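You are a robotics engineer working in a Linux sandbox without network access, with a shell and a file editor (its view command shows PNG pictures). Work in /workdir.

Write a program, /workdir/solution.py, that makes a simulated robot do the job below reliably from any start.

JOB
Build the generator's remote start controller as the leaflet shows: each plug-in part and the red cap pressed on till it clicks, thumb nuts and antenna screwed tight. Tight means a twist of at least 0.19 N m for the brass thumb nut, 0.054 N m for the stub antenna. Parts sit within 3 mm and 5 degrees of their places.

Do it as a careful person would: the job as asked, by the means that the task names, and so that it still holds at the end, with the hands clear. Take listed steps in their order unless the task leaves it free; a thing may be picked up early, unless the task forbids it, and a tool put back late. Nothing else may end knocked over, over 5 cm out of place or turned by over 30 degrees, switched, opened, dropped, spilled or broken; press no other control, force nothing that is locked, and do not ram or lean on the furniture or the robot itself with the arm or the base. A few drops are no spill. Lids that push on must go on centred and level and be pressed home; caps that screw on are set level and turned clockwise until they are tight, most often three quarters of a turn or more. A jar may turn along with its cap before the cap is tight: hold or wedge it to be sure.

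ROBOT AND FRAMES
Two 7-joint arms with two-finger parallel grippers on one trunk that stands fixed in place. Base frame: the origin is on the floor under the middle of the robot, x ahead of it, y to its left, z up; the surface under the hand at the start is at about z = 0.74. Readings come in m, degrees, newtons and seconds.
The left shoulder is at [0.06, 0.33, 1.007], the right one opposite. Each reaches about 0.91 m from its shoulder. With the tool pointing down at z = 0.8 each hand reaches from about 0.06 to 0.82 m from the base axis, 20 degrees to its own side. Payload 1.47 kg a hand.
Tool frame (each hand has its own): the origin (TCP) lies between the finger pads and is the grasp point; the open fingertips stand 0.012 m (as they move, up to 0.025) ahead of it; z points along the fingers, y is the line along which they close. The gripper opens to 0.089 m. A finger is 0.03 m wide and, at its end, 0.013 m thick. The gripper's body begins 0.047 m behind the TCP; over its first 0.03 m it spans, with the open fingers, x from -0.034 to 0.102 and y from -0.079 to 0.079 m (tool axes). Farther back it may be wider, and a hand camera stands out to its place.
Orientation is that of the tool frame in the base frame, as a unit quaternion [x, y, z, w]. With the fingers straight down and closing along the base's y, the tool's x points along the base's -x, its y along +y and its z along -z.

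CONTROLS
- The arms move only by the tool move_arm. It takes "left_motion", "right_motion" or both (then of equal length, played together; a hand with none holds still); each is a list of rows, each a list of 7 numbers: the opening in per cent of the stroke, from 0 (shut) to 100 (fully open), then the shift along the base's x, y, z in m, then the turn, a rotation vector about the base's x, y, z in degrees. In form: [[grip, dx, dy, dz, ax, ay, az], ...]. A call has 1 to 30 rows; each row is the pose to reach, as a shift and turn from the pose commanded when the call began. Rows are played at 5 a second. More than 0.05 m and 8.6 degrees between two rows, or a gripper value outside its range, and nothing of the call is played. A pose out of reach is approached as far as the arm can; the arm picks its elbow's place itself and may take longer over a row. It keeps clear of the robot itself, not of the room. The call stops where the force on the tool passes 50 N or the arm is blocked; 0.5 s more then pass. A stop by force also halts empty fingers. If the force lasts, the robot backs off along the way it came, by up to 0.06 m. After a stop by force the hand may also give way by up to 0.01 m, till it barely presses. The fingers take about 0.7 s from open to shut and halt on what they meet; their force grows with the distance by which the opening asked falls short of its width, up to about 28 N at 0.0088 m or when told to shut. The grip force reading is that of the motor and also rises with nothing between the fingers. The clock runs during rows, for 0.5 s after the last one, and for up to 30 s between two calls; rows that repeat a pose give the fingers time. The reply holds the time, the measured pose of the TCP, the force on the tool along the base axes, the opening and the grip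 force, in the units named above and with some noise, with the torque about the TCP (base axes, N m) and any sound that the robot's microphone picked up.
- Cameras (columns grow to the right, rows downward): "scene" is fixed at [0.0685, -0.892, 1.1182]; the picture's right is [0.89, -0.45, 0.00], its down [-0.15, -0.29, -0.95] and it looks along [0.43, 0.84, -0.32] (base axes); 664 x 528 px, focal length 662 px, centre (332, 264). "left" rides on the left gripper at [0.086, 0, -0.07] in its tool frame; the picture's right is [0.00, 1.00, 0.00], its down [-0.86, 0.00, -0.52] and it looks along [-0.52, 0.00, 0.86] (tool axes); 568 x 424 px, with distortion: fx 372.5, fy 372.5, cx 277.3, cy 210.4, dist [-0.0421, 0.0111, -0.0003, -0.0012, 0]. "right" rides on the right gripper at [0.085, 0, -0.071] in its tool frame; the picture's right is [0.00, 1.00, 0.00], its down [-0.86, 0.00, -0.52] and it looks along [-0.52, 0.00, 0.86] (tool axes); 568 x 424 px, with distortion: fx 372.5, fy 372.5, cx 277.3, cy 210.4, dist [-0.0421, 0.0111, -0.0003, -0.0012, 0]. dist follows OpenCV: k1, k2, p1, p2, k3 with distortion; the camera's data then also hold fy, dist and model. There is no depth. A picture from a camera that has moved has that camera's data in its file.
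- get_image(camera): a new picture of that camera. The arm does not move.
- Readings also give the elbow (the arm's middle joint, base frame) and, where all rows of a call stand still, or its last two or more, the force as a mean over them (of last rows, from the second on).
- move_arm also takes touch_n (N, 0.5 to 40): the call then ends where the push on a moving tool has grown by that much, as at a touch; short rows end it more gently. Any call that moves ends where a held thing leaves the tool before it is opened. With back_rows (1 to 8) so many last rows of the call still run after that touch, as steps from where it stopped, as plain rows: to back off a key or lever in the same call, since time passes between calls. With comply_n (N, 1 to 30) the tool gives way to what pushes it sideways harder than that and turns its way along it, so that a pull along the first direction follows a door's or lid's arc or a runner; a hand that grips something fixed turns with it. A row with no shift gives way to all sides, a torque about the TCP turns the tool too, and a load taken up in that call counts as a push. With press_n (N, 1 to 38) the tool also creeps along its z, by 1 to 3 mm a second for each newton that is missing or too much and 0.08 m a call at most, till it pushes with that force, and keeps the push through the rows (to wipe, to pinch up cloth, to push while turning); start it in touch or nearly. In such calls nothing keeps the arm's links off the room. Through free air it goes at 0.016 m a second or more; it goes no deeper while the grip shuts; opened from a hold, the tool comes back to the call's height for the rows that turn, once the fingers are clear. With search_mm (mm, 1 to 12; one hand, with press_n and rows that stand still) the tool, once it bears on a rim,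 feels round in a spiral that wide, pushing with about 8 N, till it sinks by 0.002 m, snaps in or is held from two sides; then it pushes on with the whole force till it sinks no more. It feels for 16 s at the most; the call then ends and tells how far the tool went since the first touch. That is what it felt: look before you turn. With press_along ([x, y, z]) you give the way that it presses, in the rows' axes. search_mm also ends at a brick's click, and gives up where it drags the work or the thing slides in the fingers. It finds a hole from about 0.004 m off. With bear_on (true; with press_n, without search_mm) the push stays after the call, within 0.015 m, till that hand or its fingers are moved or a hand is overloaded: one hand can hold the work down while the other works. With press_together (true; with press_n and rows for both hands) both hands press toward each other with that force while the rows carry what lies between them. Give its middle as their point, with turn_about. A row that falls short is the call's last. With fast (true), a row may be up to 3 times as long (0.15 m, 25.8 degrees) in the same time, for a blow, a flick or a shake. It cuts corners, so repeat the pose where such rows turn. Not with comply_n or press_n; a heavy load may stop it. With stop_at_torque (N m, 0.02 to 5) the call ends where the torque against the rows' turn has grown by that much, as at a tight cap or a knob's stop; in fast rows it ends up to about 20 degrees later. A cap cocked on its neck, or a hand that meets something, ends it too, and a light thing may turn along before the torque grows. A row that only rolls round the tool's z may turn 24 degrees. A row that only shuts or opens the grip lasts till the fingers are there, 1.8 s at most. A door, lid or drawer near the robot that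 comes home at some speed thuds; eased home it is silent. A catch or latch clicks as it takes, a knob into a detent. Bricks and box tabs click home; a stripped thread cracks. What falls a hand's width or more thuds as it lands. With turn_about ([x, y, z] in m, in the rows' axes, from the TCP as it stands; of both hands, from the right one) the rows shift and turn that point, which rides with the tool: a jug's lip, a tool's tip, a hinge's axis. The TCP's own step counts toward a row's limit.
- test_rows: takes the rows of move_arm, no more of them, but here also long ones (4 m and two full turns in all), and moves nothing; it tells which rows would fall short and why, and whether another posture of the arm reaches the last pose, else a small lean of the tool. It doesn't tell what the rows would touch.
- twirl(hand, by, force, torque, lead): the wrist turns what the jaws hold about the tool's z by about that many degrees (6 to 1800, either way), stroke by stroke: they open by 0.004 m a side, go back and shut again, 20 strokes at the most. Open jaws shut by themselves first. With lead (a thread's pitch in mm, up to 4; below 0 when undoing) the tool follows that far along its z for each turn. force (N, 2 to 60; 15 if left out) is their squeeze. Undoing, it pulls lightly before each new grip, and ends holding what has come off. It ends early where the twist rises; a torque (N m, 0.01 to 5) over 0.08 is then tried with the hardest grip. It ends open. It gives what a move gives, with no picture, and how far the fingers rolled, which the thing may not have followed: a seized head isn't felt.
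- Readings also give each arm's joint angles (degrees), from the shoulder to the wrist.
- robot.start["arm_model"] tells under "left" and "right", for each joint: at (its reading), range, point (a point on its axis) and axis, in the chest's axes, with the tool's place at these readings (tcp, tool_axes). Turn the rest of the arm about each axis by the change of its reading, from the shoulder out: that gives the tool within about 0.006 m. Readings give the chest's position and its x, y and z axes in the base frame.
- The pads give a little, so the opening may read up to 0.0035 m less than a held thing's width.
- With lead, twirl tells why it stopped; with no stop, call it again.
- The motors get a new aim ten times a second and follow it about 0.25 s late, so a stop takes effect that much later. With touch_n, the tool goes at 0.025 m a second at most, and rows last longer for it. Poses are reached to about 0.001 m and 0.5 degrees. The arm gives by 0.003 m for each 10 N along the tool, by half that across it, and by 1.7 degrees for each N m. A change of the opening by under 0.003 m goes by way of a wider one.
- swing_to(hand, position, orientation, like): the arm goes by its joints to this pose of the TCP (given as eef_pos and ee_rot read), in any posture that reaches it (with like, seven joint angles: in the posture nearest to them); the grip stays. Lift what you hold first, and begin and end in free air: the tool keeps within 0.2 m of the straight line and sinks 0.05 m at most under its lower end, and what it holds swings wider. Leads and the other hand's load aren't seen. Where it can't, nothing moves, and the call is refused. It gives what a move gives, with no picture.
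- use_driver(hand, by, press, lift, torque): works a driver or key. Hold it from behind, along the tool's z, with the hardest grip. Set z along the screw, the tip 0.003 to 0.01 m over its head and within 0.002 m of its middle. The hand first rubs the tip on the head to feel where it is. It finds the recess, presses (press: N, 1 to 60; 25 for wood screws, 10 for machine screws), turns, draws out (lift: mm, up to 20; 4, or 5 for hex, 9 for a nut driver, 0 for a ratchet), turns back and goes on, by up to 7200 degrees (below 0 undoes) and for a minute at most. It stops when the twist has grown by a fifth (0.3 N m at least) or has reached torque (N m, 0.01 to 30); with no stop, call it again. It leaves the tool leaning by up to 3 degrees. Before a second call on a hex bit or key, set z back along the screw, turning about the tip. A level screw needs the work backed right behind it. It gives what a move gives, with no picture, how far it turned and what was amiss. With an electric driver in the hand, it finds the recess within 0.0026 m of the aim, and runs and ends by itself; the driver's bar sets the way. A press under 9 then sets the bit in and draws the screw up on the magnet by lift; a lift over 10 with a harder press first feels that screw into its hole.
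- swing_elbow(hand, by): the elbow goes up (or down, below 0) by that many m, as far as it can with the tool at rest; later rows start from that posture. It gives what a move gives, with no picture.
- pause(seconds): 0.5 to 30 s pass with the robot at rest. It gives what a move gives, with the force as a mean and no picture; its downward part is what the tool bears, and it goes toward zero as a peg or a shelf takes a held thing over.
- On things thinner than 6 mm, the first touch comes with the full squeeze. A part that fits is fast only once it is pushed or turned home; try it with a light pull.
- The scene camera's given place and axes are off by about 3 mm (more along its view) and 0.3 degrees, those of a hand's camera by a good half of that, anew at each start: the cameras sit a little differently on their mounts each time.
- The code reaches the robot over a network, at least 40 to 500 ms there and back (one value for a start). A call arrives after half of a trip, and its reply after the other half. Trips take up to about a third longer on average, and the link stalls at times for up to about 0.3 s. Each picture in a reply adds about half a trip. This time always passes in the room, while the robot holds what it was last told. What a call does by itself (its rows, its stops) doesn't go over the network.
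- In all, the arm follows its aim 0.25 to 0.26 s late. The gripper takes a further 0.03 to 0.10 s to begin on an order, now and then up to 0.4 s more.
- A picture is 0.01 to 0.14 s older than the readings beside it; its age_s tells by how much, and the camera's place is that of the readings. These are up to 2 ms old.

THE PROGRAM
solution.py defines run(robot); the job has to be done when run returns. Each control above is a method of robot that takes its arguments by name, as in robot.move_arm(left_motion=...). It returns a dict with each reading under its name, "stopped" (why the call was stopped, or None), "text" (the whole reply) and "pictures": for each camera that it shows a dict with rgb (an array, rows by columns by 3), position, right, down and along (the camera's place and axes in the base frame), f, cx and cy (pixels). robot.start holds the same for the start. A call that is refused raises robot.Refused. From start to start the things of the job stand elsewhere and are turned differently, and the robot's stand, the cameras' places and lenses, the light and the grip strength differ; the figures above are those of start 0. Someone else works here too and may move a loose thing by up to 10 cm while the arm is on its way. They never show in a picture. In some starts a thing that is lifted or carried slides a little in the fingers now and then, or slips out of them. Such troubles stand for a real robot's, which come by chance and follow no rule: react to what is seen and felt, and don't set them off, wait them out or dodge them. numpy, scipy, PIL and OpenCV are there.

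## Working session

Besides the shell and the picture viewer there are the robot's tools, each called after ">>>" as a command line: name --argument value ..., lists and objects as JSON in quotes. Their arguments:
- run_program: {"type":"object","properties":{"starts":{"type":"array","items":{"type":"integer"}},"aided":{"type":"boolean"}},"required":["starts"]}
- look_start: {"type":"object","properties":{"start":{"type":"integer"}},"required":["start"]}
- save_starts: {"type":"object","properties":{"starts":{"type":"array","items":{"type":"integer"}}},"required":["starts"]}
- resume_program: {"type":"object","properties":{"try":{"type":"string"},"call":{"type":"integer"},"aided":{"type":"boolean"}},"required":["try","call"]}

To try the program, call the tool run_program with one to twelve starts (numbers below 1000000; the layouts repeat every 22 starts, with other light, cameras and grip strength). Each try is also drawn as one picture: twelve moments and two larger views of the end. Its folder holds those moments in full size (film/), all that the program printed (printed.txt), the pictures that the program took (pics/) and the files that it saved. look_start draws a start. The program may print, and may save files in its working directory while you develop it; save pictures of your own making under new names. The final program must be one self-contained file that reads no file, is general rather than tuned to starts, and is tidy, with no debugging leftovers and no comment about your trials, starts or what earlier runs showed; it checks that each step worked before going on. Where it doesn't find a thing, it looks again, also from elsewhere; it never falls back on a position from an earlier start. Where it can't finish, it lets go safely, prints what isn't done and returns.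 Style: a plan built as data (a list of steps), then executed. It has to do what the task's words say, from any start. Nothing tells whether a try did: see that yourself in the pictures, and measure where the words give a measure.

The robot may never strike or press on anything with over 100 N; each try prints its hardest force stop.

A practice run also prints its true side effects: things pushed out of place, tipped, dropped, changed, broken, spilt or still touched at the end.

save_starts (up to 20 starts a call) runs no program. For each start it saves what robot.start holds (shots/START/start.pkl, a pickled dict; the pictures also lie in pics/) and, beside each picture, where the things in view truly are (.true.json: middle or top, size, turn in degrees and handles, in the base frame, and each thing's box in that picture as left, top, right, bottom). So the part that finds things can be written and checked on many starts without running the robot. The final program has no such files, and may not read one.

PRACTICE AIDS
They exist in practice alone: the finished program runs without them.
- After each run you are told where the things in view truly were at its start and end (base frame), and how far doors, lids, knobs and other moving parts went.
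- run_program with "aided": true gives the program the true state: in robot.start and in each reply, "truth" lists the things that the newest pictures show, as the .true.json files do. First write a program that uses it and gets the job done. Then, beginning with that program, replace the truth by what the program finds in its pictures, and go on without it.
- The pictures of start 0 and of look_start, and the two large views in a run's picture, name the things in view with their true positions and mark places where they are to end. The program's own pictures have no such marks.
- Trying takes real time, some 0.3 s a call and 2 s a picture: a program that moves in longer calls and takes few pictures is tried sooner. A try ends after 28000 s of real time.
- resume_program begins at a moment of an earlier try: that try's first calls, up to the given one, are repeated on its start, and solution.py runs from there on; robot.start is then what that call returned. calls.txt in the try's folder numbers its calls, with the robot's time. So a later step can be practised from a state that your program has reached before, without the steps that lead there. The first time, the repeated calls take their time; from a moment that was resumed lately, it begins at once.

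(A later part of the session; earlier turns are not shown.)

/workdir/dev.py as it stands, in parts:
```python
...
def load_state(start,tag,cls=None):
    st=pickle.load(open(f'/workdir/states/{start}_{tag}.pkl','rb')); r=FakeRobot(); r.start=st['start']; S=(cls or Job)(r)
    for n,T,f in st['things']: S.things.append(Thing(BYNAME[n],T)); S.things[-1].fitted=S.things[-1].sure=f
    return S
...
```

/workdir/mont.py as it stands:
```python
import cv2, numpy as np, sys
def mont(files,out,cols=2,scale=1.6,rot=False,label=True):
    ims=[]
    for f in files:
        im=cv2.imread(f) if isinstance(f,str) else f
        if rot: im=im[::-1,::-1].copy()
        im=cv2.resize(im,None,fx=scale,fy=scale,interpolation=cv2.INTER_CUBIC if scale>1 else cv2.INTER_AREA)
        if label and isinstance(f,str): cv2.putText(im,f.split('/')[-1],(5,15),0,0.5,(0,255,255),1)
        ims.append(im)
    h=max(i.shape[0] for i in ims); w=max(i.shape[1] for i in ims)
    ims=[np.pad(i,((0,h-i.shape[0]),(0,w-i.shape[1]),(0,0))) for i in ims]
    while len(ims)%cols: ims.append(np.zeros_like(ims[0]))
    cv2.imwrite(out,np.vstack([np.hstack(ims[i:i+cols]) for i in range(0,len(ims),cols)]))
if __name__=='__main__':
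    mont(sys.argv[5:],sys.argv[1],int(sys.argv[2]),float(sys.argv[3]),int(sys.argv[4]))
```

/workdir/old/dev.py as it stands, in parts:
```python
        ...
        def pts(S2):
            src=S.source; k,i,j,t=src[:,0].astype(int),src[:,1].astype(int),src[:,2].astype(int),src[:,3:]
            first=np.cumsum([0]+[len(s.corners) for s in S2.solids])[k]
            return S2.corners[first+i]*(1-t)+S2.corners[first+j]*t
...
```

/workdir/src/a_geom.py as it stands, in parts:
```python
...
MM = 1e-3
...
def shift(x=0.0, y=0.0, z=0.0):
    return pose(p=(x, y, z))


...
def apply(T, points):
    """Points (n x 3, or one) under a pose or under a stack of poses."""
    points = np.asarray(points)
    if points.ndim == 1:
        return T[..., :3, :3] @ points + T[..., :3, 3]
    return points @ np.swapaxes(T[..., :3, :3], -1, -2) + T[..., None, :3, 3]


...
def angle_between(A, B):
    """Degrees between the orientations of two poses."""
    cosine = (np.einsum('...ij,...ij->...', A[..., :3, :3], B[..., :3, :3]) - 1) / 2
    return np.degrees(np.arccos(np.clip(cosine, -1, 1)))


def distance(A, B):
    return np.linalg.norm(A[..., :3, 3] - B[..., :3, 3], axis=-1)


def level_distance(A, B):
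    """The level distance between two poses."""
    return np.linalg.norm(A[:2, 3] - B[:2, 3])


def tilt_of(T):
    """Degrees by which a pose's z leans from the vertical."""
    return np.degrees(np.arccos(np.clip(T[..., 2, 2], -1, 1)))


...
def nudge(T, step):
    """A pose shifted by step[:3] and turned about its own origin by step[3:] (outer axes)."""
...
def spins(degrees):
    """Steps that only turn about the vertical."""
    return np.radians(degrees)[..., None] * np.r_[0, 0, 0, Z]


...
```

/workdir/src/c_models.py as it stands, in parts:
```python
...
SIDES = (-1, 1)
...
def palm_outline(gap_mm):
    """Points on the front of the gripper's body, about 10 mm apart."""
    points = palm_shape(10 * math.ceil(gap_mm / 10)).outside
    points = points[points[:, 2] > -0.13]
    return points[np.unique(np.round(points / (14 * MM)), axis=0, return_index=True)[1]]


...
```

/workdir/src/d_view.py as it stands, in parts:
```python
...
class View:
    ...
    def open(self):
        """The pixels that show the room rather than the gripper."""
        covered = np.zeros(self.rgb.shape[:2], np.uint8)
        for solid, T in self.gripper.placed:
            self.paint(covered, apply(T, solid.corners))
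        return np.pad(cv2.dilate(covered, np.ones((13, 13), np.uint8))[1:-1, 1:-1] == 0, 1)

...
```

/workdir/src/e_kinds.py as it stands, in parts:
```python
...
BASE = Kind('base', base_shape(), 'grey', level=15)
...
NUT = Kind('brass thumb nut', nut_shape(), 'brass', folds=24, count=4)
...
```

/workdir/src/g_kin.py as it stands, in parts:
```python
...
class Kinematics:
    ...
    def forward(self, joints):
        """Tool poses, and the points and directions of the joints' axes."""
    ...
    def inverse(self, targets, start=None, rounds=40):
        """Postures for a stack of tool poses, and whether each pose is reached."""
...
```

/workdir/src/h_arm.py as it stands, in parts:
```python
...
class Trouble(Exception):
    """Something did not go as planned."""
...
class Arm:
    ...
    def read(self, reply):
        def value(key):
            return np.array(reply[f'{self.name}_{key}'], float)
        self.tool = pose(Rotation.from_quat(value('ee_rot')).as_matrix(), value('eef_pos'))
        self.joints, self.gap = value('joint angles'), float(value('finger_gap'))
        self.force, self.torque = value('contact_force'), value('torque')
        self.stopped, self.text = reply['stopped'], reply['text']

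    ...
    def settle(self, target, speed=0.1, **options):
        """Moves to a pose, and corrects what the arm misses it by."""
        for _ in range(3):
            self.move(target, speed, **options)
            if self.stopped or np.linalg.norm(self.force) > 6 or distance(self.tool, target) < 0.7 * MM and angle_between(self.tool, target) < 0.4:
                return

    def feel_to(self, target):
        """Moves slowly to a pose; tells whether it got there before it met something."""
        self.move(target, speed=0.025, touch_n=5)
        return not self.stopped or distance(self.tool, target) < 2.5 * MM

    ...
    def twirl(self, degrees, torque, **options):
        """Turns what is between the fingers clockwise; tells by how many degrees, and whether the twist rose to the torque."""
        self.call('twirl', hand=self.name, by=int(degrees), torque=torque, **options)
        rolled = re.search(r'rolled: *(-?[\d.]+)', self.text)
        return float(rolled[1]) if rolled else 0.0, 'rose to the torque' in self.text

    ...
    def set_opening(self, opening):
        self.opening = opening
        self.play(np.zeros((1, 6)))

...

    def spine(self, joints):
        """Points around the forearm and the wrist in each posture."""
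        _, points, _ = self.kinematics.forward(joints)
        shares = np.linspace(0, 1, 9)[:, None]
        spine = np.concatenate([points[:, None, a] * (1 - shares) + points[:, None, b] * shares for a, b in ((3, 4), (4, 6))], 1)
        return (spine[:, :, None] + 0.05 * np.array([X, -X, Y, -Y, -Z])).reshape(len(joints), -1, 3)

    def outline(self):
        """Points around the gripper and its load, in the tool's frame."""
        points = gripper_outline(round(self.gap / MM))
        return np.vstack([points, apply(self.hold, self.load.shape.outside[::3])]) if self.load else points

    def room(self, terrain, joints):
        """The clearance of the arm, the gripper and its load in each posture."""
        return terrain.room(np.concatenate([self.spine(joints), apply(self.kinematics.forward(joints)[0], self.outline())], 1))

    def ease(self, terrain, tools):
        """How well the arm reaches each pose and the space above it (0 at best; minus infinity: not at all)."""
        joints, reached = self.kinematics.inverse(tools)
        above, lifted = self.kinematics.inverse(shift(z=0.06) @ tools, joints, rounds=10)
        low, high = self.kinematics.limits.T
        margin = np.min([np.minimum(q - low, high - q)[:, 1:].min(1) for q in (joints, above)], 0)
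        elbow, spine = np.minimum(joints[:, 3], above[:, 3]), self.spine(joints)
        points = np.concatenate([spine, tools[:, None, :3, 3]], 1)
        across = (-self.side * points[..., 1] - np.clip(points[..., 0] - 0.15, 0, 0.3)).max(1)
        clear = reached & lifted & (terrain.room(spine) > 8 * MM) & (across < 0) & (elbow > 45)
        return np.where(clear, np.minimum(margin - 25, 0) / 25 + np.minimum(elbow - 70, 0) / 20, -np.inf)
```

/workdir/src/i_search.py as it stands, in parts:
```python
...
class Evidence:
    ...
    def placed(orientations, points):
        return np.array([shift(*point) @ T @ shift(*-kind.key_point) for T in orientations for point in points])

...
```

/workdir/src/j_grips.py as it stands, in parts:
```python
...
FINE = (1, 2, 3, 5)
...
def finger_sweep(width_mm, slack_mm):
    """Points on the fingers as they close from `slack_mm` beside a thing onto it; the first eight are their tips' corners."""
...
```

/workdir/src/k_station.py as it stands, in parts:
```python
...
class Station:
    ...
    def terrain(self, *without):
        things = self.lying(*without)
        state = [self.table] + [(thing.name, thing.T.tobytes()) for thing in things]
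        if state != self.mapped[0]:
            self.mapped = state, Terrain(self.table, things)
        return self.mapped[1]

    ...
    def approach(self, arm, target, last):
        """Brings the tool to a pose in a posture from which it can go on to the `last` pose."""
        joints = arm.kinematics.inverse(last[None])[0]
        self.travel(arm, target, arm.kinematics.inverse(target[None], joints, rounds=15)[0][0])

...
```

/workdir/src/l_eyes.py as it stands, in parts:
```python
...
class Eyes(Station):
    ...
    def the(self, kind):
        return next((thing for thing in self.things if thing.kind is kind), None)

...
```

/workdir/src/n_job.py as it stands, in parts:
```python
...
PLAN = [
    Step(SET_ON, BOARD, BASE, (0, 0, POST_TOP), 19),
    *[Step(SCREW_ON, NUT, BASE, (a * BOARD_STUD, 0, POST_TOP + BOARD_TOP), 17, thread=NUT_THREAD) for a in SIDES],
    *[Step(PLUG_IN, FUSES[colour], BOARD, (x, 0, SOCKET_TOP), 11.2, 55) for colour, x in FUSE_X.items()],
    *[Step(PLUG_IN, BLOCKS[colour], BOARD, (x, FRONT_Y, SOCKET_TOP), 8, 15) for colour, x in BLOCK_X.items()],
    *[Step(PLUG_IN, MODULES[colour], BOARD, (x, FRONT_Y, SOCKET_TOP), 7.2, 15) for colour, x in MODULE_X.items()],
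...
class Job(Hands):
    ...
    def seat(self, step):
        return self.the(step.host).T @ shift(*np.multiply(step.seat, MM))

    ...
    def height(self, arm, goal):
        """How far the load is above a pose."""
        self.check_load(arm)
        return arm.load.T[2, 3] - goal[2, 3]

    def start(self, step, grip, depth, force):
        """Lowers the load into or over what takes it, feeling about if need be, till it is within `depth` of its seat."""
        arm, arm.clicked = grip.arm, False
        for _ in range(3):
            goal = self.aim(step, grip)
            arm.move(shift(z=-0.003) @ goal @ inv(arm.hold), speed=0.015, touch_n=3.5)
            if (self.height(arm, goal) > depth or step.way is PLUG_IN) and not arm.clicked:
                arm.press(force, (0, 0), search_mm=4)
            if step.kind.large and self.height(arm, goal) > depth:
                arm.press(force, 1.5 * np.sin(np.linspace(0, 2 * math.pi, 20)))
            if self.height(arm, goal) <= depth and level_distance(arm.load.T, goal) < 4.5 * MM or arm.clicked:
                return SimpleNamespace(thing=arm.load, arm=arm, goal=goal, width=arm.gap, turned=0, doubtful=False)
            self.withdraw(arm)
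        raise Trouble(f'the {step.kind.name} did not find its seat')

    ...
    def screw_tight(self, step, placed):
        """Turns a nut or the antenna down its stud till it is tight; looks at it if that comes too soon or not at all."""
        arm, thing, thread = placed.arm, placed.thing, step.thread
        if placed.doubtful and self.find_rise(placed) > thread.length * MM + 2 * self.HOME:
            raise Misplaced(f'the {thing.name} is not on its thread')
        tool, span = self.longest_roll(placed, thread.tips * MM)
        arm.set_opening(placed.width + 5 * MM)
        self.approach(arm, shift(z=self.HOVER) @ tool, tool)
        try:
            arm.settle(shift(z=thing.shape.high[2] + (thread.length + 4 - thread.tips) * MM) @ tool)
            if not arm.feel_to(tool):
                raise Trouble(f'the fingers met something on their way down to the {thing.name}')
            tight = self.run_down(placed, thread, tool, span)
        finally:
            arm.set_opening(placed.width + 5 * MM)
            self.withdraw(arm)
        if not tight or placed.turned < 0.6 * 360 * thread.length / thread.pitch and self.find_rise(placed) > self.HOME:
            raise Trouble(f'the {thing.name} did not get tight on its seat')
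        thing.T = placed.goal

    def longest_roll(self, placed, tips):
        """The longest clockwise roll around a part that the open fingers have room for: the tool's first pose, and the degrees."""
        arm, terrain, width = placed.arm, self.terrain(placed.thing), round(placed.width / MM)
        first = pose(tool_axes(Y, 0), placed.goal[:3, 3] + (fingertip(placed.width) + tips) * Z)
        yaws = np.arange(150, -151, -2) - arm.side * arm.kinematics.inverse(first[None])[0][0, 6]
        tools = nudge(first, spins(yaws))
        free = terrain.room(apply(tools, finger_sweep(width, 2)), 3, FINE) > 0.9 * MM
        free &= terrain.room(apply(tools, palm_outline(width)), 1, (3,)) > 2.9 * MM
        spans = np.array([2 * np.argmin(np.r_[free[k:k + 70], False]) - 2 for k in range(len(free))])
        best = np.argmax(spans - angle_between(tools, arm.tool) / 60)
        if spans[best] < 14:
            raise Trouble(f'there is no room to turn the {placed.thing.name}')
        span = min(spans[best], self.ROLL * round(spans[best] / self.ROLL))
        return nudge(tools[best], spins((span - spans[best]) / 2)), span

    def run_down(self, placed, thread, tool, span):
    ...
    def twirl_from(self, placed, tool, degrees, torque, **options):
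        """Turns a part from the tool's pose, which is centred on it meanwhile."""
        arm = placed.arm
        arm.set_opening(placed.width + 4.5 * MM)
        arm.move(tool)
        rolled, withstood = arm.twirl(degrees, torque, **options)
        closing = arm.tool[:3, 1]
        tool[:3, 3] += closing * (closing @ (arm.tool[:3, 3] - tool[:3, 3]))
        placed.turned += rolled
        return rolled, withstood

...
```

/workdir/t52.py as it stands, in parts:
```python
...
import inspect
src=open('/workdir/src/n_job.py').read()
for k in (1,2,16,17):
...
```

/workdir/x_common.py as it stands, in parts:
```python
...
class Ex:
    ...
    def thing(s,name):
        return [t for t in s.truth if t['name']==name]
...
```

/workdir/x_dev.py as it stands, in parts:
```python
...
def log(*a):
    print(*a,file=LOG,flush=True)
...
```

```bash
cd /workdir; cat > t53.py <<'E'
from dev import *
S=load_state(185,'s13'); arm=S.right; ter=S.terrain()
for q in ([15,59,35,82,37,56,-118],[-6,88,75,83,-24,52,-85]):
    q=np.array([q],float); T,pts,_=arm.kinematics.forward(q)
    print('elbow',pts[0,3],'j5',pts[0,4],'j6',pts[0,5],'j7',pts[0,6],'tool',T[0,:3,3],tilt_of(T[0]))
    for dz in (0,-0.008,-0.035):
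        q2,ok=arm.kinematics.inverse(shift(z=dz)@T,q,rounds=15); sp=arm.spine(q2); h=sp[0][:,2]-ter.height(sp[0],3); k=h.argmin()
        print(dz,ok,ter.room(sp)*1e3,sp[0][k],h[k]*1e3,k//5,k%5)
print(S.the(BASE).centre, arm.kinematics.limits)
# drift by least-norm steps
import re
E
python3 t53.py; python3 -c "
import cv2
im=cv2.imread('/workdir/runs/030_start185/film/09_2262s.png'); cv2.imwrite('/workdir/v/a.jpg',im)"
```

```text
elbow [ 0.316 -0.23   1.121] j5 [0.504 0.015 0.955] j6 [0.504 0.015 0.955] j7 [0.513 0.108 0.874] tool [0.429 0.207 0.799] 120.38386096214694
0 [ True] [22.] [0.513 0.108 0.824] 84.26066436795287 17 4
-0.008 [ True] [22.] [0.513 0.108 0.816] 76.26066463451342 17 4
-0.035 [ True] [22.] [0.513 0.108 0.789] 49.26066560764686 17 4
elbow [ 0.357 -0.31   1.004] j5 [ 0.511 -0.005  0.922] j6 [ 0.511 -0.005  0.922] j7 [0.513 0.11  0.879] tool [0.429 0.208 0.802] 120.8260692661354
0 [ True] [22.] [ 0.492 -0.043  0.883] 76.76310239081185 7 4
-0.008 [ True] [22.] [ 0.492 -0.043  0.875] 69.62902761693745 7 4
-0.035 [ True] [22.] [ 0.491 -0.042  0.851] 45.641191987300985 7 4
[ 0.495 -0.1    0.762] [[-175.  175.]
 [-116.  118.]
 [-175.  175.]
 [  -3.  181.]
 [-175.  175.]
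 [ -95.  178.]
 [-175.  175.]]
```

```bash
cd /workdir; cat > t54.py <<'E'
from dev import *
S=load_state(185,'s13'); arm=S.right; ter=S.terrain()
q=np.array([[-6,88,75,83,-24,52,-85]],float); T,pts,ax=arm.kinematics.forward(q)
q2,ok=arm.kinematics.inverse(shift(z=-0.008)@T,q,rounds=15); T,pts,ax=arm.kinematics.forward(q2)
print('axes4,5,6',ax[0,3],ax[0,4],ax[0,5],pts[0,5])
for back in (0,0.05,0.1,0.15,0.2,0.3):
  for s in (1,-1):
    P=pts[0,5]-back*ax[0,4]*np.sign(ax[0,4]@(pts[0,5]-pts[0,3]))+s*np.outer([0.06,0.08,0.1,0.12],ax[0,5])
    print(back,s,P[2],((P[:,2]-ter.height(P,22))*1e3).round())
import re
rows=[]
for f in sorted(glob.glob('runs/030*/log.txt')):
    side=None
    for l in open(f):
        w=l.split()
        if w and w[0].isdigit() and len(w)>2: side=w[2]
        m=re.match(r'GLIDE True True (\d+) (\[.*?\]) (\[.*\])',l)
        if m and int(m[1])<5:
            a=S.left if side=='l' else S.right; Q=np.array([eval(m[2]),eval(m[3])]); T,p,ax=a.kinematics.forward(Q)
            print(f[9:17],side,'elbow',(p[:,3,2]*1e3).round(),'j6 z',round(p[0,5,2]*1e3),'axis z',ax[:,5,2].round(2),'tilt',round(180-float(tilt_of(T[0]))))
E
python3 t54.py
```

```text
axes4,5,6 [0.007 0.264 0.964] [ 0.23   0.938 -0.259] [-0.396  0.333  0.856] [ 0.511 -0.005  0.915]
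0 1 [0.472 0.028 1.   ] [182. 213. 242. 260.]
0 -1 [ 0.551 -0.038  0.829] [47. 30. 13. -4.]
0.05 1 [ 0.46  -0.019  1.013] [173. 190. 210. 228.]
0.05 -1 [ 0.539 -0.085  0.842] [60. 43. 26.  9.]
0.1 1 [ 0.449 -0.066  1.026] [186. 206. 223. 241.]
0.1 -1 [ 0.528 -0.132  0.855] [73. 56. 39. 22.]
0.15 1 [ 0.437 -0.113  1.039] [207. 224. 241. 254.]
0.15 -1 [ 0.516 -0.179  0.868] [97. 79. 62. 66.]
0.2 1 [ 0.426 -0.159  1.052] [220. 237. 254. 271.]
0.2 -1 [ 0.505 -0.226  0.881] [131. 114. 106.  89.]
0.3 1 [ 0.403 -0.253  1.078] [292. 309. 326. 343.]
0.3 -1 [ 0.482 -0.32   0.907] [181. 164. 147. 130.]
start176 r elbow [1254. 1188.] j6 z 1058 axis z [0.48 0.29] tilt 30
start176 l elbow [1294. 1228.] j6 z 1156 axis z [-0.1  -0.17] tilt 10
start177 r elbow [1246. 1183.] j6 z 1053 axis z [0.47 0.27] tilt 30
start177 r elbow [1260. 1163.] j6 z 1025 axis z [0.58 0.82] tilt 55
start177 r elbow [1212. 1224.] j6 z 1086 axis z [0.11 0.15] tilt 10
start177 r elbow [1215. 1137.] j6 z 1100 axis z [ 0.01 -0.  ] tilt 0
start177 l elbow [1296. 1241.] j6 z 1156 axis z [-0.14 -0.18] tilt 10
start178 r elbow [1286. 1203.] j6 z 1070 axis z [0.53 0.53] tilt 35
start178 l elbow [1301. 1297.] j6 z 1025 axis z [-0.06  0.07] tilt 16
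start178 r elbow [1252. 1162.] j6 z 1099 axis z [0. 0.] tilt 0
start178 l elbow [1272. 1191.] j6 z 1079 axis z [ 0.01 -0.  ] tilt 1
start179 r elbow [1265. 1180.] j6 z 1069 axis z [0.49 0.38] tilt 30
start179 l elbow [1260. 1188.] j6 z 1078 axis z [ 0.01 -0.01] tilt 1
start179 l elbow [1281. 1220.] j6 z 1146 axis z [ 0. -0.] tilt 0
start180 r elbow [1263. 1207.] j6 z 1058 axis z [0.57 0.46] tilt 35
start180 l elbow [1286. 1288.] j6 z 1066 axis z [0.21 0.22] tilt 15
start180 r elbow [1272. 1173.] j6 z 1045 axis z [0.6  0.76] tilt 50
start180 l elbow [1275. 1279.] j6 z 1096 axis z [-0.01  0.  ] tilt 0
start180 r elbow [1290. 1264.] j6 z 1091 axis z [0.07 0.05] tilt 5
start181 r elbow [1273. 1279.] j6 z 1052 axis z [-0.01 -0.  ] tilt 1
start181 r elbow [1229. 1168.] j6 z 1042 axis z [0.55 0.3 ] tilt 35
start181 l elbow [1279. 1229.] j6 z 1098 axis z [-0.   -0.01] tilt 0
start181 r elbow [1192. 1125.] j6 z 1108 axis z [0.01 0.  ] tilt 1
start181 r elbow [1243. 1061.] j6 z 980 axis z [0.49 0.86] tilt 60
start181 l elbow [1215. 1228.] j6 z 1034 axis z [-0.41 -0.27] tilt 40
start181 l elbow [1251. 1150.] j6 z 1175 axis z [-0.  0.] tilt 0
start182 r elbow [1255. 1261.] j6 z 1055 axis z [0.   0.01] tilt 1
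start182 r elbow [1260. 1155.] j6 z 1062 axis z [0.56 0.44] tilt 35
start182 r elbow [1260. 1189.] j6 z 1099 axis z [-0.01 -0.01] tilt 1
start182 l elbow [1149. 1042.] j6 z 979 axis z [-0.61 -0.82] tilt 60
start182 l elbow [1274. 1284.] j6 z 1000 axis z [-0.44  0.04] tilt 29
start182 r elbow [1263. 1267.] j6 z 1171 axis z [ 0. -0.] tilt 0
start184 r elbow [1272. 1276.] j6 z 1064 axis z [0.49 0.49] tilt 30
start184 r elbow [1294. 1279.] j6 z 1097 axis z [ 0.   -0.01] tilt 0
start184 r elbow [1252. 1155.] j6 z 1104 axis z [-0. -0.] tilt 0
start184 r elbow [1243. 1168.] j6 z 1114 axis z [0.09 0.14] tilt 9
start184 l elbow [1252. 1166.] j6 z 1053 axis z [-0.29 -0.45] tilt 29
start184 l elbow [1291. 1210.] j6 z 1054 axis z [-0.  0.] tilt 0
start184 l elbow [1215. 1116.] j6 z 977 axis z [-0.55 -0.8 ] tilt 60
start185 r elbow [1283. 1285.] j6 z 1061 axis z [-0. -0.] tilt 0
start185 r elbow [1296. 1230.] j6 z 1098 axis z [-0.01 -0.  ] tilt 0
start185 r elbow [1299. 1296.] j6 z 1098 axis z [-0. -0.] tilt 0
start185 r elbow [1121. 1004.] j6 z 955 axis z [0.76 0.85] tilt 60
```

```bash
cd /workdir; python3 - <<'E'
p='src/h_arm.py'; s=open(p).read()
old=s[s.index("    def spine(self"):s.index("    def outline(self")]
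new='''    def spine(self, joints):
        """Points in each posture: two under the ends of the wrist's motor, and more around the forearm and the wrist."""
        _, points, axes = self.kinematics.forward(joints)
        motor = points[:, None, 5] + 0.11 * np.array(SIDES)[:, None] * axes[:, None, 5] - 0.045 * Z
        shares = np.linspace(0, 1, 9)[:, None]
        spine = np.concatenate([points[:, None, a] * (1 - shares) + points[:, None, b] * shares for a, b in ((3, 4), (4, 6))], 1)
        return np.concatenate([motor, (spine[:, :, None] + 0.05 * np.array([X, -X, Y, -Y, -Z])).reshape(len(joints), -1, 3)], 1)

'''
s=s.replace(old,new).replace("points = np.concatenate([spine, tools[:, None, :3, 3]], 1)","points = np.concatenate([spine[:, 2:], tools[:, None, :3, 3]], 1)")
open(p,'w').write(s)
p='src/n_job.py'; s=open(p).read()
s=s.replace("""        arm, arm.clicked = grip.arm, False
""","""        arm, arm.clicked = grip.arm, False
        leeway = (3.3 if step.kind is NUT else 4.5) * MM
""").replace("level_distance(arm.load.T, goal) < 4.5 * MM or arm.clicked","level_distance(arm.load.T, goal) < leeway or arm.clicked")
s=s.replace("""        arm.set_opening(placed.width + 5 * MM)
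        self.approach(arm, shift(z=self.HOVER) @ tool, tool)
        try:
            arm.settle(shift(z=thing.shape.high[2] + (thread.length + 4 - thread.tips) * MM) @ tool)
            if not arm.feel_to(tool):
""","""        midway = nudge(tool, spins(-span / 2))
        arm.set_opening(placed.width + 5 * MM)
        self.approach(arm, shift(z=self.HOVER) @ midway, midway)
        try:
            arm.settle(shift(z=thing.shape.high[2] + (thread.length + 4 - thread.tips) * MM) @ midway)
            if not arm.feel_to(midway):
""")
s=s.replace("""        free = terrain.room(apply(tools, finger_sweep(width, 2)), 3, FINE) > 0.9 * MM
        free &= terrain.room(apply(tools, palm_outline(width)), 1, (3,)) > 2.9 * MM
        spans = np.array([2 * np.argmin(np.r_[free[k:k + 70], False]) - 2 for k in range(len(free))])
        best = np.argmax(spans - angle_between(tools, arm.tool) / 60)
        if spans[best] < 14:
            raise Trouble(f'there is no room to turn the {placed.thing.name}')
        span = min(spans[best], self.ROLL * round(spans[best] / self.ROLL))
        return nudge(tools[best], spins((span - spans[best]) / 2)), span
""","""        room = terrain.room(apply(tools, finger_sweep(width, 2)), 3, FINE)
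        room[terrain.room(apply(tools, palm_outline(width)), 1, (3,)) < 2.9 * MM] = 0
        for margin, least in ((1.9 * MM, 18), (0.9 * MM, 14)):
            spans = np.array([2 * np.argmin(np.r_[room[k:k + 70] > margin, False]) - 2 for k in range(len(room))])
            best = np.argmax(spans - angle_between(tools, arm.tool) / 60)
            if spans[best] >= least:
                span = min(spans[best], self.ROLL * round(spans[best] / self.ROLL))
                return nudge(tools[best], spins((span - spans[best]) / 2)), span
        raise Trouble(f'there is no room to turn the {placed.thing.name}')
""")
s=s.replace("""        rolled, withstood = arm.twirl(degrees, torque, **options)
        closing""","""        rolled, withstood = arm.twirl(degrees, torque, **options)
        if arm.gap < placed.width - 3.5 * MM:
            raise Trouble(f'the {placed.thing.name} has left the fingers')
        closing""")
open(p,'w').write(s)
E
grep -n "def spins" -A6 src/*.py; grep -h "^ROLL" runs/030*/log.txt | awk '{print $3}' | sort -n | uniq -c | tr '\n' ' '; grep -h -B3 "RELEASE stub" runs/030*/log.txt | grep -E "^[0-9]+ (move|twirl)" | sed -E 's/.* g ([0-9.]+ [0-9.]+).*/\1/' | tr '\n' ';'
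cat > t55.py <<'E'
from dev import *
for st in (176,177,178,179,180,181,182,184,185):
  out=[]
  for k in (1,2,16,17,19):
    S=load_state(st,'s%d'%k); step=PLAN[k]; goal=S.seat(step); th=min([t for t in S.things if t.kind is step.kind],key=lambda t:distance(t.T,goal))
    for arm in S.arms:
        try: t,span=S.longest_roll(SimpleNamespace(arm=arm,thing=th,goal=goal,width=0.025 if k<19 else 0.0098),step.thread.tips*MM); out.append(int(span))
        except Trouble as e: out.append(0)
  print(st,out)
E
python3 t55.py
```

```text
src/a_geom.py:96:def spins(degrees):
src/a_geom.py-97-    """Steps that only turn about the vertical."""
src/a_geom.py-98-    return np.radians(degrees)[..., None] * np.r_[0, 0, 0, Z]
src/a_geom.py-99-
src/a_geom.py-100-
src/a_geom.py-101-def step_between(A, B):
src/a_geom.py-102-    return np.r_[B[:3, 3] - A[:3, 3], rotvec(B[:3, :3] @ A[:3, :3].T)]
      1 18       1 20      12 23       1 36       1 38       2 40       1 42      25 46       9 138 15.7 0.0;15.5 0.1;15.6 0.0;15.4 0.1;16.2 0.0;15.6 0.0;10.3 27.1;15.7 0.0;16.1 0.0;9.6 28.1;15.5 0.0;176 [23, 23, 23, 23, 46, 46, 44, 46, 138, 138]
177 [20, 20, 23, 23, 46, 46, 46, 46, 138, 138]
178 [23, 22, 18, 18, 46, 46, 46, 46, 138, 138]
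179 [23, 23, 23, 23, 46, 46, 46, 46, 138, 138]
180 [23, 23, 18, 18, 46, 46, 46, 46, 138, 138]
181 [18, 18, 20, 20, 46, 46, 46, 46, 138, 138]
182 [23, 23, 20, 20, 46, 46, 46, 46, 138, 138]
184 [20, 22, 18, 18, 46, 46, 46, 46, 138, 138]
185 [23, 23, 18, 18, 46, 46, 46, 46, 138, 138]
```

```bash
cd /workdir; (timeout 500 python3 sim.py 9 10 13 14 15 > /tmp/s1 2>&1 &) ; (timeout 500 python3 sim.py 16 18 19 20 21 > /tmp/s2 2>&1 &) ; cat src/a_geom.py | head -30; cat src/j_grips.py
```

```text
import collections
import contextlib
import functools
import itertools
import math
import re
from types import SimpleNamespace

import cv2
import numpy as np
from scipy import ndimage
from scipy.spatial import ConvexHull
from scipy.spatial.transform import Rotation

MM = 1e-3
X, Y, Z = np.eye(3)


# ---------------------------------------------------------------- poses

def unit(v):
    v = np.asarray(v, float)
    return v / np.maximum(np.linalg.norm(v, axis=-1, keepdims=True), 1e-12)


def rot(axis, degrees):
    return Rotation.from_rotvec(unit(axis) * math.radians(degrees)).as_matrix()


def pose(R=None, p=(0, 0, 0)):

# ---------------------------------------------------------------- ways to hold things

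PAD_HALF, PAD_LENGTH = 15 * MM, 36 * MM
STEEPEST = 63
FIRM, SAFE = 0.45, 1.6
FINE = (1, 2, 3, 5)


def tool_axes(closing, lean):
    """The tool's orientation with the fingers closing along a level line, leaning about it from straight down."""
    return rot(closing, lean) @ np.array([np.cross(closing, -Z), closing, -Z]).T


def square_ways(thing, most_lean=180):
    """Pairs of the thing's pose and a tool orientation in that frame at which the pads lie flat on it."""
    kind, T = thing.kind, thing.T
    if not kind.round:
        leans = [lean for lean in range(-180, 180, 5) if abs(lean) <= most_lean]
        return [(T, tool_axes(heading(yaw), lean)) for yaw in range(0, 360, 90) for lean in leans]
    T = T @ turn(Z, math.degrees(math.atan2(T[2, 1], T[2, 0])))
    leans = [lean for lean in range(-180, 180, 10) if abs(lean) <= most_lean]
    return [(twin, tool_axes(side * Y, lean)) for twin in T @ kind.symmetries[:12] for side in SIDES for lean in leans]


def rough_ways(thing):
    """The same for pinching it from any side, just to get it out of where it lies."""
    level = thing.T[:2, np.argmin(np.abs(thing.T[2, :3]))]
    yaws = math.degrees(math.atan2(level[1], level[0])) + np.arange(0, 360, 10)
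    return [(thing.T, thing.T[:3, :3].T @ tool_axes(heading(yaw), lean)) for yaw in yaws for lean in range(-45, 46, 15)]


@functools.cache
def finger_sweep(width_mm, slack_mm):
    """Points on the fingers as they close from `slack_mm` beside a thing onto it; the first eight are their tips' corners."""
    inner, outer = width_mm / 2 + 0.5, width_mm / 2 + slack_mm + 12.5
    points = [(x, y, 0) for x in (-15, 15) for y in (inner, outer)]
    points += [(x, y, 0) for x in np.linspace(-10, 10, 5) for y in (inner, (inner + outer) / 2, outer)]
    points += [(x, y, -z) for x in (-15, 15) for y in (inner, outer) for z in (4, 8, 13, 19, 26, 33)]
    points += [(x, y, -z) for x in (-15, 15) for y in np.linspace(inner, outer, 4)[1:3] for z in (0, 8, 19)]
    return np.array([(x, side * y, z) for x, y, z in points for side in SIDES]) * MM + fingertip(width_mm * MM) * Z


def hold_on(points, tips):
    """How well a pad covers the points that it presses on, for each place of its tip."""
    x, _, z = np.moveaxis(points[::1 + len(points) // 50] - tips[:, None], 2, 0)
    inside = np.minimum(PAD_HALF - np.abs(x), np.minimum(-z, z + PAD_LENGTH))
    return np.minimum(inside.max(1) / (8 * MM), 1) + np.minimum(np.mean(inside > 0, 1), 0.7) * np.clip(inside.max(1) / (2 * MM) - 1, 0, 1)


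def grips_on(kind, ways, terrain):
    """Grips that reach down on a thing as far as the terrain lets them, or less far."""
    asides = np.array([0] if kind.large else [-9, -4.5, 0, 4.5, 9] if kind.round else range(-18, 19, 3)) * MM
    backs = np.array([0, 1.5, 3, 5, 7, 9, 11, 14, 18]) * MM
    rows = []
    for way, (T, R) in enumerate(ways):
        up, local = T[2, :3] @ R, kind.handle_points @ R
        low, high = local[:, 1].min(), local[:, 1].max()
        width = round((high - low) / MM)
        if -up[2] < math.cos(math.radians(STEEPEST)) or abs(up[1]) > 0.7 or width > 75:
            continue
        sides = [local[np.abs(local[:, 1] - y) < MM] for y in (low, high)]
        middle = (sides[0].mean(0) + sides[1].mean(0)) / 2
        down, ahead = unit(-up * (1, 0, 1)), fingertip(width * MM) * Z
        tips = [middle[0], (low + high) / 2, middle[2]] + asides[:, None] * np.cross(Y, down)
        fingers = (finger_sweep(width, 1.5) + (tips - ahead)[:, None]) @ R.T
        placed = apply(T, fingers)
        drops = np.minimum((placed[..., 2] - terrain.height(placed, 1)).min(1) - 0.8 * MM,
                           (fingers[..., 2].min(1) - kind.floor) / max(T[2, 2], 0.01))
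        tips = (tips[:, None] + (drops[:, None] - backs)[..., None] * down).reshape(-1, 3)
        holds = np.minimum(*(hold_on(side, tips) for side in sides))
        skew = np.linalg.norm((sides[0].mean(0) - sides[1].mean(0))[::2]) / (high - low)
        cornered = not kind.round and np.abs(R[:, 1]).max() < 0.99
        firmness = holds - skew - np.abs(tips[:, 0] - middle[0]) / (60 * MM) - kind.large * width / 120 - 0.6 * cornered
        rows += [(T, pose(R, R @ (tips[k] - ahead)), width, firmness[k], way) for k in np.flatnonzero(holds > 0.18)]
    if not rows:
        return None
    return SimpleNamespace(**dict(zip(('starts', 'poses', 'widths', 'firmness', 'ways'), map(np.array, zip(*rows)))))


def rate_tools(arm, terrain, tools, widths, ways, slack_mm, tilt_cost):
    """How good each pose of the tool is, by tilt, room, reach and earlier failures (minus infinity: not possible)."""
    merit = -tilt_cost * (1 - tilt_of(tools) / 180) * 2
    room = np.where(tilt_of(tools) > 180 - STEEPEST, 5 * MM, 0)
    for stage, width in itertools.product(range(3), np.unique(widths)):
        chosen = np.flatnonzero((widths == width) & (room > 0.9 * MM))
        if len(chosen) and stage < 2:
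            points = finger_sweep(width, slack_mm)[:None if stage else 8]
            room[chosen] = terrain.room(apply(tools[chosen], points), 3, FINE)
        elif len(chosen):
            room[chosen] = np.minimum(room[chosen], terrain.room(apply(tools[chosen], palm_outline(width)), 1, (3, 8)) * 0.63)
    merit = np.where(room > 0.9 * MM, merit + np.sqrt(np.maximum(room, 0) / (5 * MM)), -np.inf)
    chosen = np.flatnonzero(np.isfinite(merit))
    if arm and len(chosen):
        chosen = chosen[np.argsort(-np.linalg.norm(apply(tools[chosen], -0.2 * Z) - arm.kinematics.shoulder, axis=1))]
        _, farthest, way = np.unique(ways[chosen], return_index=True, return_inverse=True)
        merit[chosen] += arm.ease(terrain, tools[chosen[farthest]])[way]
        for tool in arm.tried:
            merit -= 0.4 * ((distance(tools, tool) < 15 * MM) & (angle_between(tools, tool) < 13))
    return merit


def rate_taking(arm, terrain, grips, chosen):
    """The merits of the chosen grips where the thing lies, firmness included."""
    tools = grips.starts[chosen] @ grips.poses[chosen]
    firmness = grips.firmness[chosen] - np.maximum(0.7 - grips.firmness[chosen], 0)
    return firmness + rate_tools(arm, terrain, tools, grips.widths[chosen], grips.ways[chosen], 1.5, 0.5)


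def rate_at(arm, terrain, grips, chosen, places, tilt_cost):
    """The merits of the chosen grips with the thing at each of some places (grips x places)."""
    g, p = (index.ravel() for index in np.meshgrid(chosen, np.arange(len(places)), indexing='ij'))
    ways = grips.ways[g] * len(places) + p
    return rate_tools(arm, terrain, places[p] @ grips.poses[g], grips.widths[g], ways, 2, tilt_cost).reshape(len(chosen), len(places))


def best_of(grips, chosen, merits, count):
    """The places in `chosen` of the best grips, two of each way at the most."""
    order, taken = np.argsort(-merits)[:np.isfinite(merits).sum()], collections.Counter()
    kept = []
    for k in order:
        taken[grips.ways[chosen[k]]] += 1
        if taken[grips.ways[chosen[k]]] <= 2 and len(kept) < count:
            kept.append(k)
    return np.array(kept, int)


def planned_grip(arm, terrain, grips, k, goal, merit):
    """A grip to carry out, with the fingers as far open as the room beside the thing allows."""
    tool, width = grips.starts[k] @ grips.poses[k], grips.widths[k]
    rooms = {slack: terrain.room(apply(tool, finger_sweep(width, slack)), 20, FINE) for slack in (6, 4.5, 3, 2.2, 1.5)}
    slack = max(rooms, key=lambda slack: min(slack * MM, 1.3 * rooms[slack]))
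    return SimpleNamespace(arm=arm, start=grips.starts[k], pose=grips.poses[k], width=width * MM, slack=slack * MM,
                           goal=goal, merit=merit, firmness=grips.firmness[k])


def safety(grip):
    """How safe a grip is, by its firmness and the room for the fingers (2 at best)."""
    return min(grip.firmness, 1) + min(grip.slack / (2.2 * MM), 1) if grip else -1


def direct_grip(arms, terrain, thing, goals, most_lean):
    """The best grip for taking a thing from where it lies to one of the goals, or None."""
    grips, options = grips_on(thing.kind, square_ways(thing, most_lean), terrain), []
    for arm in arms if grips else ():
        taking = rate_taking(arm, terrain, grips, slice(None))
        if thing.kind is ANTENNA:
            taking[np.linalg.norm(grips.poses[:, :2, 3], axis=1) > MM] = -np.inf
        chosen = np.argsort(-taking)[:min(np.isfinite(taking).sum(), 6000 // len(goals))]
        if len(chosen):
            merits = taking[chosen, None] + rate_at(arm, terrain, grips, chosen, goals, 1.5)
            k, goal = np.unravel_index(merits.argmax(), merits.shape)
            if np.isfinite(merits.max()):
                options.append(planned_grip(arm, terrain, grips, chosen[k], goals[goal], merits.max()))
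    return max(options, key=lambda grip: grip.merit, default=None)


def laid_down(kind, T):
    """A thing in T's orientation, lying on the plane z = 0 with its middle over the origin."""
    T = pose(T[:3, :3])
    return shift(*-apply(T, kind.shape.middle)[:2], -apply(T, kind.shape.corners)[:, 2].min()) @ T


def stage_at(kind, rest):
    """A way to leave a part lying, with the grips that take it from there."""
    T, upright = laid_down(kind, rest), tilt_of(rest) < 1
    grips = grips_on(kind, square_ways(Thing(kind, T), 0 if upright else 60), FLOOR)
    if not grips:
        return SimpleNamespace(T=T, upright=upright, grips=None)
    tools = SimpleNamespace(poses=grips.starts @ grips.poses, widths=grips.widths, ways=grips.ways)
    return SimpleNamespace(T=T, upright=upright, grips=grips, tools=tools, taking=rate_taking(None, FLOOR, grips, slice(None)))


@functools.cache
def stages_of(kind):
    """The ways to leave a kind of part: upright if it stands so, and on its sides."""
    sides = [turn(Y, kind.side_tilt)] if kind.side_tilt else [rest for rest in kind.rests if 70 < tilt_of(rest) < 110]
    return [stage_at(kind, rest) for rest in [np.eye(4)] * kind.stands + sides]


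def ways_on(arms, terrain, kind, stage, goals, most_lean):
    """How to go on from a stage: (arm, grips, their worth) for taking the part to a goal, or for standing it up."""
    grips, options = stage.grips, []
    leans, usable = 180 - tilt_of(grips.poses), np.isfinite(stage.taking) & (grips.firmness > FIRM)
    for arm in arms:
        chosen = np.flatnonzero(usable & (leans < most_lean + 1))
        if len(goals) and len(chosen):
            chosen = chosen[best_of(grips, chosen, stage.taking[chosen], 24) if len(goals) > 2 else slice(None)]
            options.append((arm, chosen, grips.firmness[chosen] + rate_at(arm, terrain, grips, chosen, goals, 1.5).max(1) + 1))
        if kind.stands and not stage.upright:
            chosen = np.flatnonzero(usable)
            options.append((arm, chosen, grips.firmness[chosen] - 0.02 * np.abs(leans[chosen] - 40) - 1.5))
    best = [best_of(grips, chosen, worth + stage.taking[chosen] - grips.firmness[chosen], 10) for _, chosen, worth in options]
    return [(arm, chosen[k], worth[k]) for (arm, chosen, worth), k in zip(options, best) if len(k)]


def staging_grip(arms, terrain, thing, spots, goals, most_lean, rough=False, gap=0.0):
    """The best grip for laying a part on one of the free spots so that it is better to take from there, or None.

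    A rough grip lays it down as it lay; with a gap it is let go that far above the spot."""
    kind, options = thing.kind, []
    grips = grips_on(kind, rough_ways(thing) if rough else square_ways(thing), terrain)
    if not grips:
        return None
    takings = {arm: rate_taking(arm, terrain, grips, slice(None)) for arm in arms}
    yaws = np.array([turn(Z, yaw) for yaw in range(0, 360, 20)])
    standing = kind.stands and tilt_of(thing.T) < 20
    for stage in [stage_at(kind, thing.T)] if rough else stages_of(kind)[:1 if standing else None]:
        onward = ways_on(arms, terrain, kind, stage, goals, most_lean) if stage.grips else []

        @functools.cache
        def prospects(spot):
            worths = [np.full(len(yaws), 3.0 if stage.upright and not standing else -2.0)]
            for next_arm, chosen, worth in onward:
                worths.append((worth[:, None] + rate_at(next_arm, terrain, stage.tools, chosen, shift(*spot) @ yaws, 0.5)).max(0))
            return np.max(worths, 0)

        for (arm, taking), twin in itertools.product(takings.items(), kind.symmetries[:1 if rough else None:12 if kind.round else 1]):
            usable, laid = np.flatnonzero(np.isfinite(taking)), shift(z=gap) @ stage.T @ twin
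            first = usable[best_of(grips, usable, taking[usable] + rate_at(None, FLOOR, grips, usable, laid[None], 0.5)[:, 0], 10)]
            for spot, worth in spots[arm] if len(first) else ():
                places = shift(*spot) @ yaws @ laid
                merits = taking[first, None] + rate_at(arm, terrain, grips, first, places, 0.5)
                if np.isfinite(merits.max()):
                    merits += prospects(tuple(spot)) + worth - len(thing.stays) * (not stage.upright)
                    k, place = np.unravel_index(merits.argmax(), merits.shape)
                    options.append(planned_grip(arm, terrain, grips, first[k], places[place], merits.max()))
    return max(options, key=lambda grip: grip.merit, default=None)


def sliding_grip(arms, terrain, thing, on_table):
    """The best pinch for sliding a part a little along the table to where it can be gripped firmly, or None."""
    stage, pinches = stage_at(thing.kind, thing.T), grips_on(thing.kind, rough_ways(thing), terrain)
    if not (stage.grips and pinches):
        return None
    here, offsets = shift(*thing.centre[:2], terrain.table), np.arange(-30, 31, 6) * MM
    steps = np.array([(x, y, 0, 0, 0, math.radians(yaw)) for x in offsets for y in offsets for yaw in (0, -25, 25, -50, 50)])
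    paths = np.stack([nudge(here, share * steps) for share in (0.25, 0.5, 0.75, 1)], 1)
    outlines = apply((paths @ stage.T).reshape(-1, 4, 4), thing.shape.outside[::3]).reshape(len(steps), -1, 3)
    clear = (terrain.height(outlines).max(1) < terrain.table + 0.5 * MM) & on_table(paths[:, -1, :3, 3], 0.02)
    firm = np.flatnonzero((stage.grips.firmness > 0.7) & (np.round(tilt_of(stage.grips.poses)) % 15 == 0))
    firm = firm[best_of(stage.grips, firm, stage.taking[firm], 30)]
    if not (clear.any() and len(firm)):
        return None
    paths, steps, options = paths[clear], steps[clear], []
    worths = np.max([stage.grips.firmness[firm, None] + rate_at(arm, terrain, stage.tools, firm, paths[:, -1], 0.5) for arm in arms], (0, 1))
    worths -= np.linalg.norm(steps[:, :2], axis=1) / 0.06 + np.abs(steps[:, 5]) / 2
    for arm in arms:
        taking = rate_taking(arm, terrain, pinches, slice(None))
        first = best_of(pinches, np.arange(len(taking)), taking, 12)
        for k in np.argsort(-worths)[:min(np.isfinite(worths).sum(), 20) if len(first) else 0]:
            places = shift(z=MM) @ paths[k] @ inv(here) @ thing.T
            merits = taking[first] + rate_at(arm, terrain, pinches, first, places, 0.5).min(1) + worths[k]
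            if np.isfinite(merits.max()):
                options.append(planned_grip(arm, terrain, pinches, first[merits.argmax()], places[-1], merits.max()))
    return max(options, key=lambda grip: grip.merit, default=None)
```

```bash
cd /workdir; cut -c1-300 /tmp/s1 | tail -20; echo ----; cut -c1-300 /tmp/s2 | tail -20; pgrep -af sim.py; cat mk.sh; ls src; wc -l src/*.py
```

```text
----
12072 timeout 500 python3 sim.py 9 10 13 14 15
12074 timeout 500 python3 sim.py 16 18 19 20 21
#!/bin/bash
cd /workdir
( echo "import os; os.environ['OMP_NUM_THREADS']=os.environ['OPENBLAS_NUM_THREADS']='1'"; cat src/[a-y]_*.py x_dev.py "$@" ) > solution.py
python3 -m py_compile solution.py && wc -l solution.py
a_geom.py
b_shape.py
c_models.py
d_view.py
e_kinds.py
f_terrain.py
g_kin.py
h_arm.py
i_search.py
j_grips.py
k_station.py
l_eyes.py
m_hands.py
n_job.py
   116 src/a_geom.py
   199 src/b_shape.py
   154 src/c_models.py
   209 src/d_view.py
    70 src/e_kinds.py
    99 src/f_terrain.py
    65 src/g_kin.py
   154 src/h_arm.py
   386 src/i_search.py
   256 src/j_grips.py
   136 src/k_station.py
   219 src/l_eyes.py
   178 src/m_hands.py
   359 src/n_job.py
  2600 total
```

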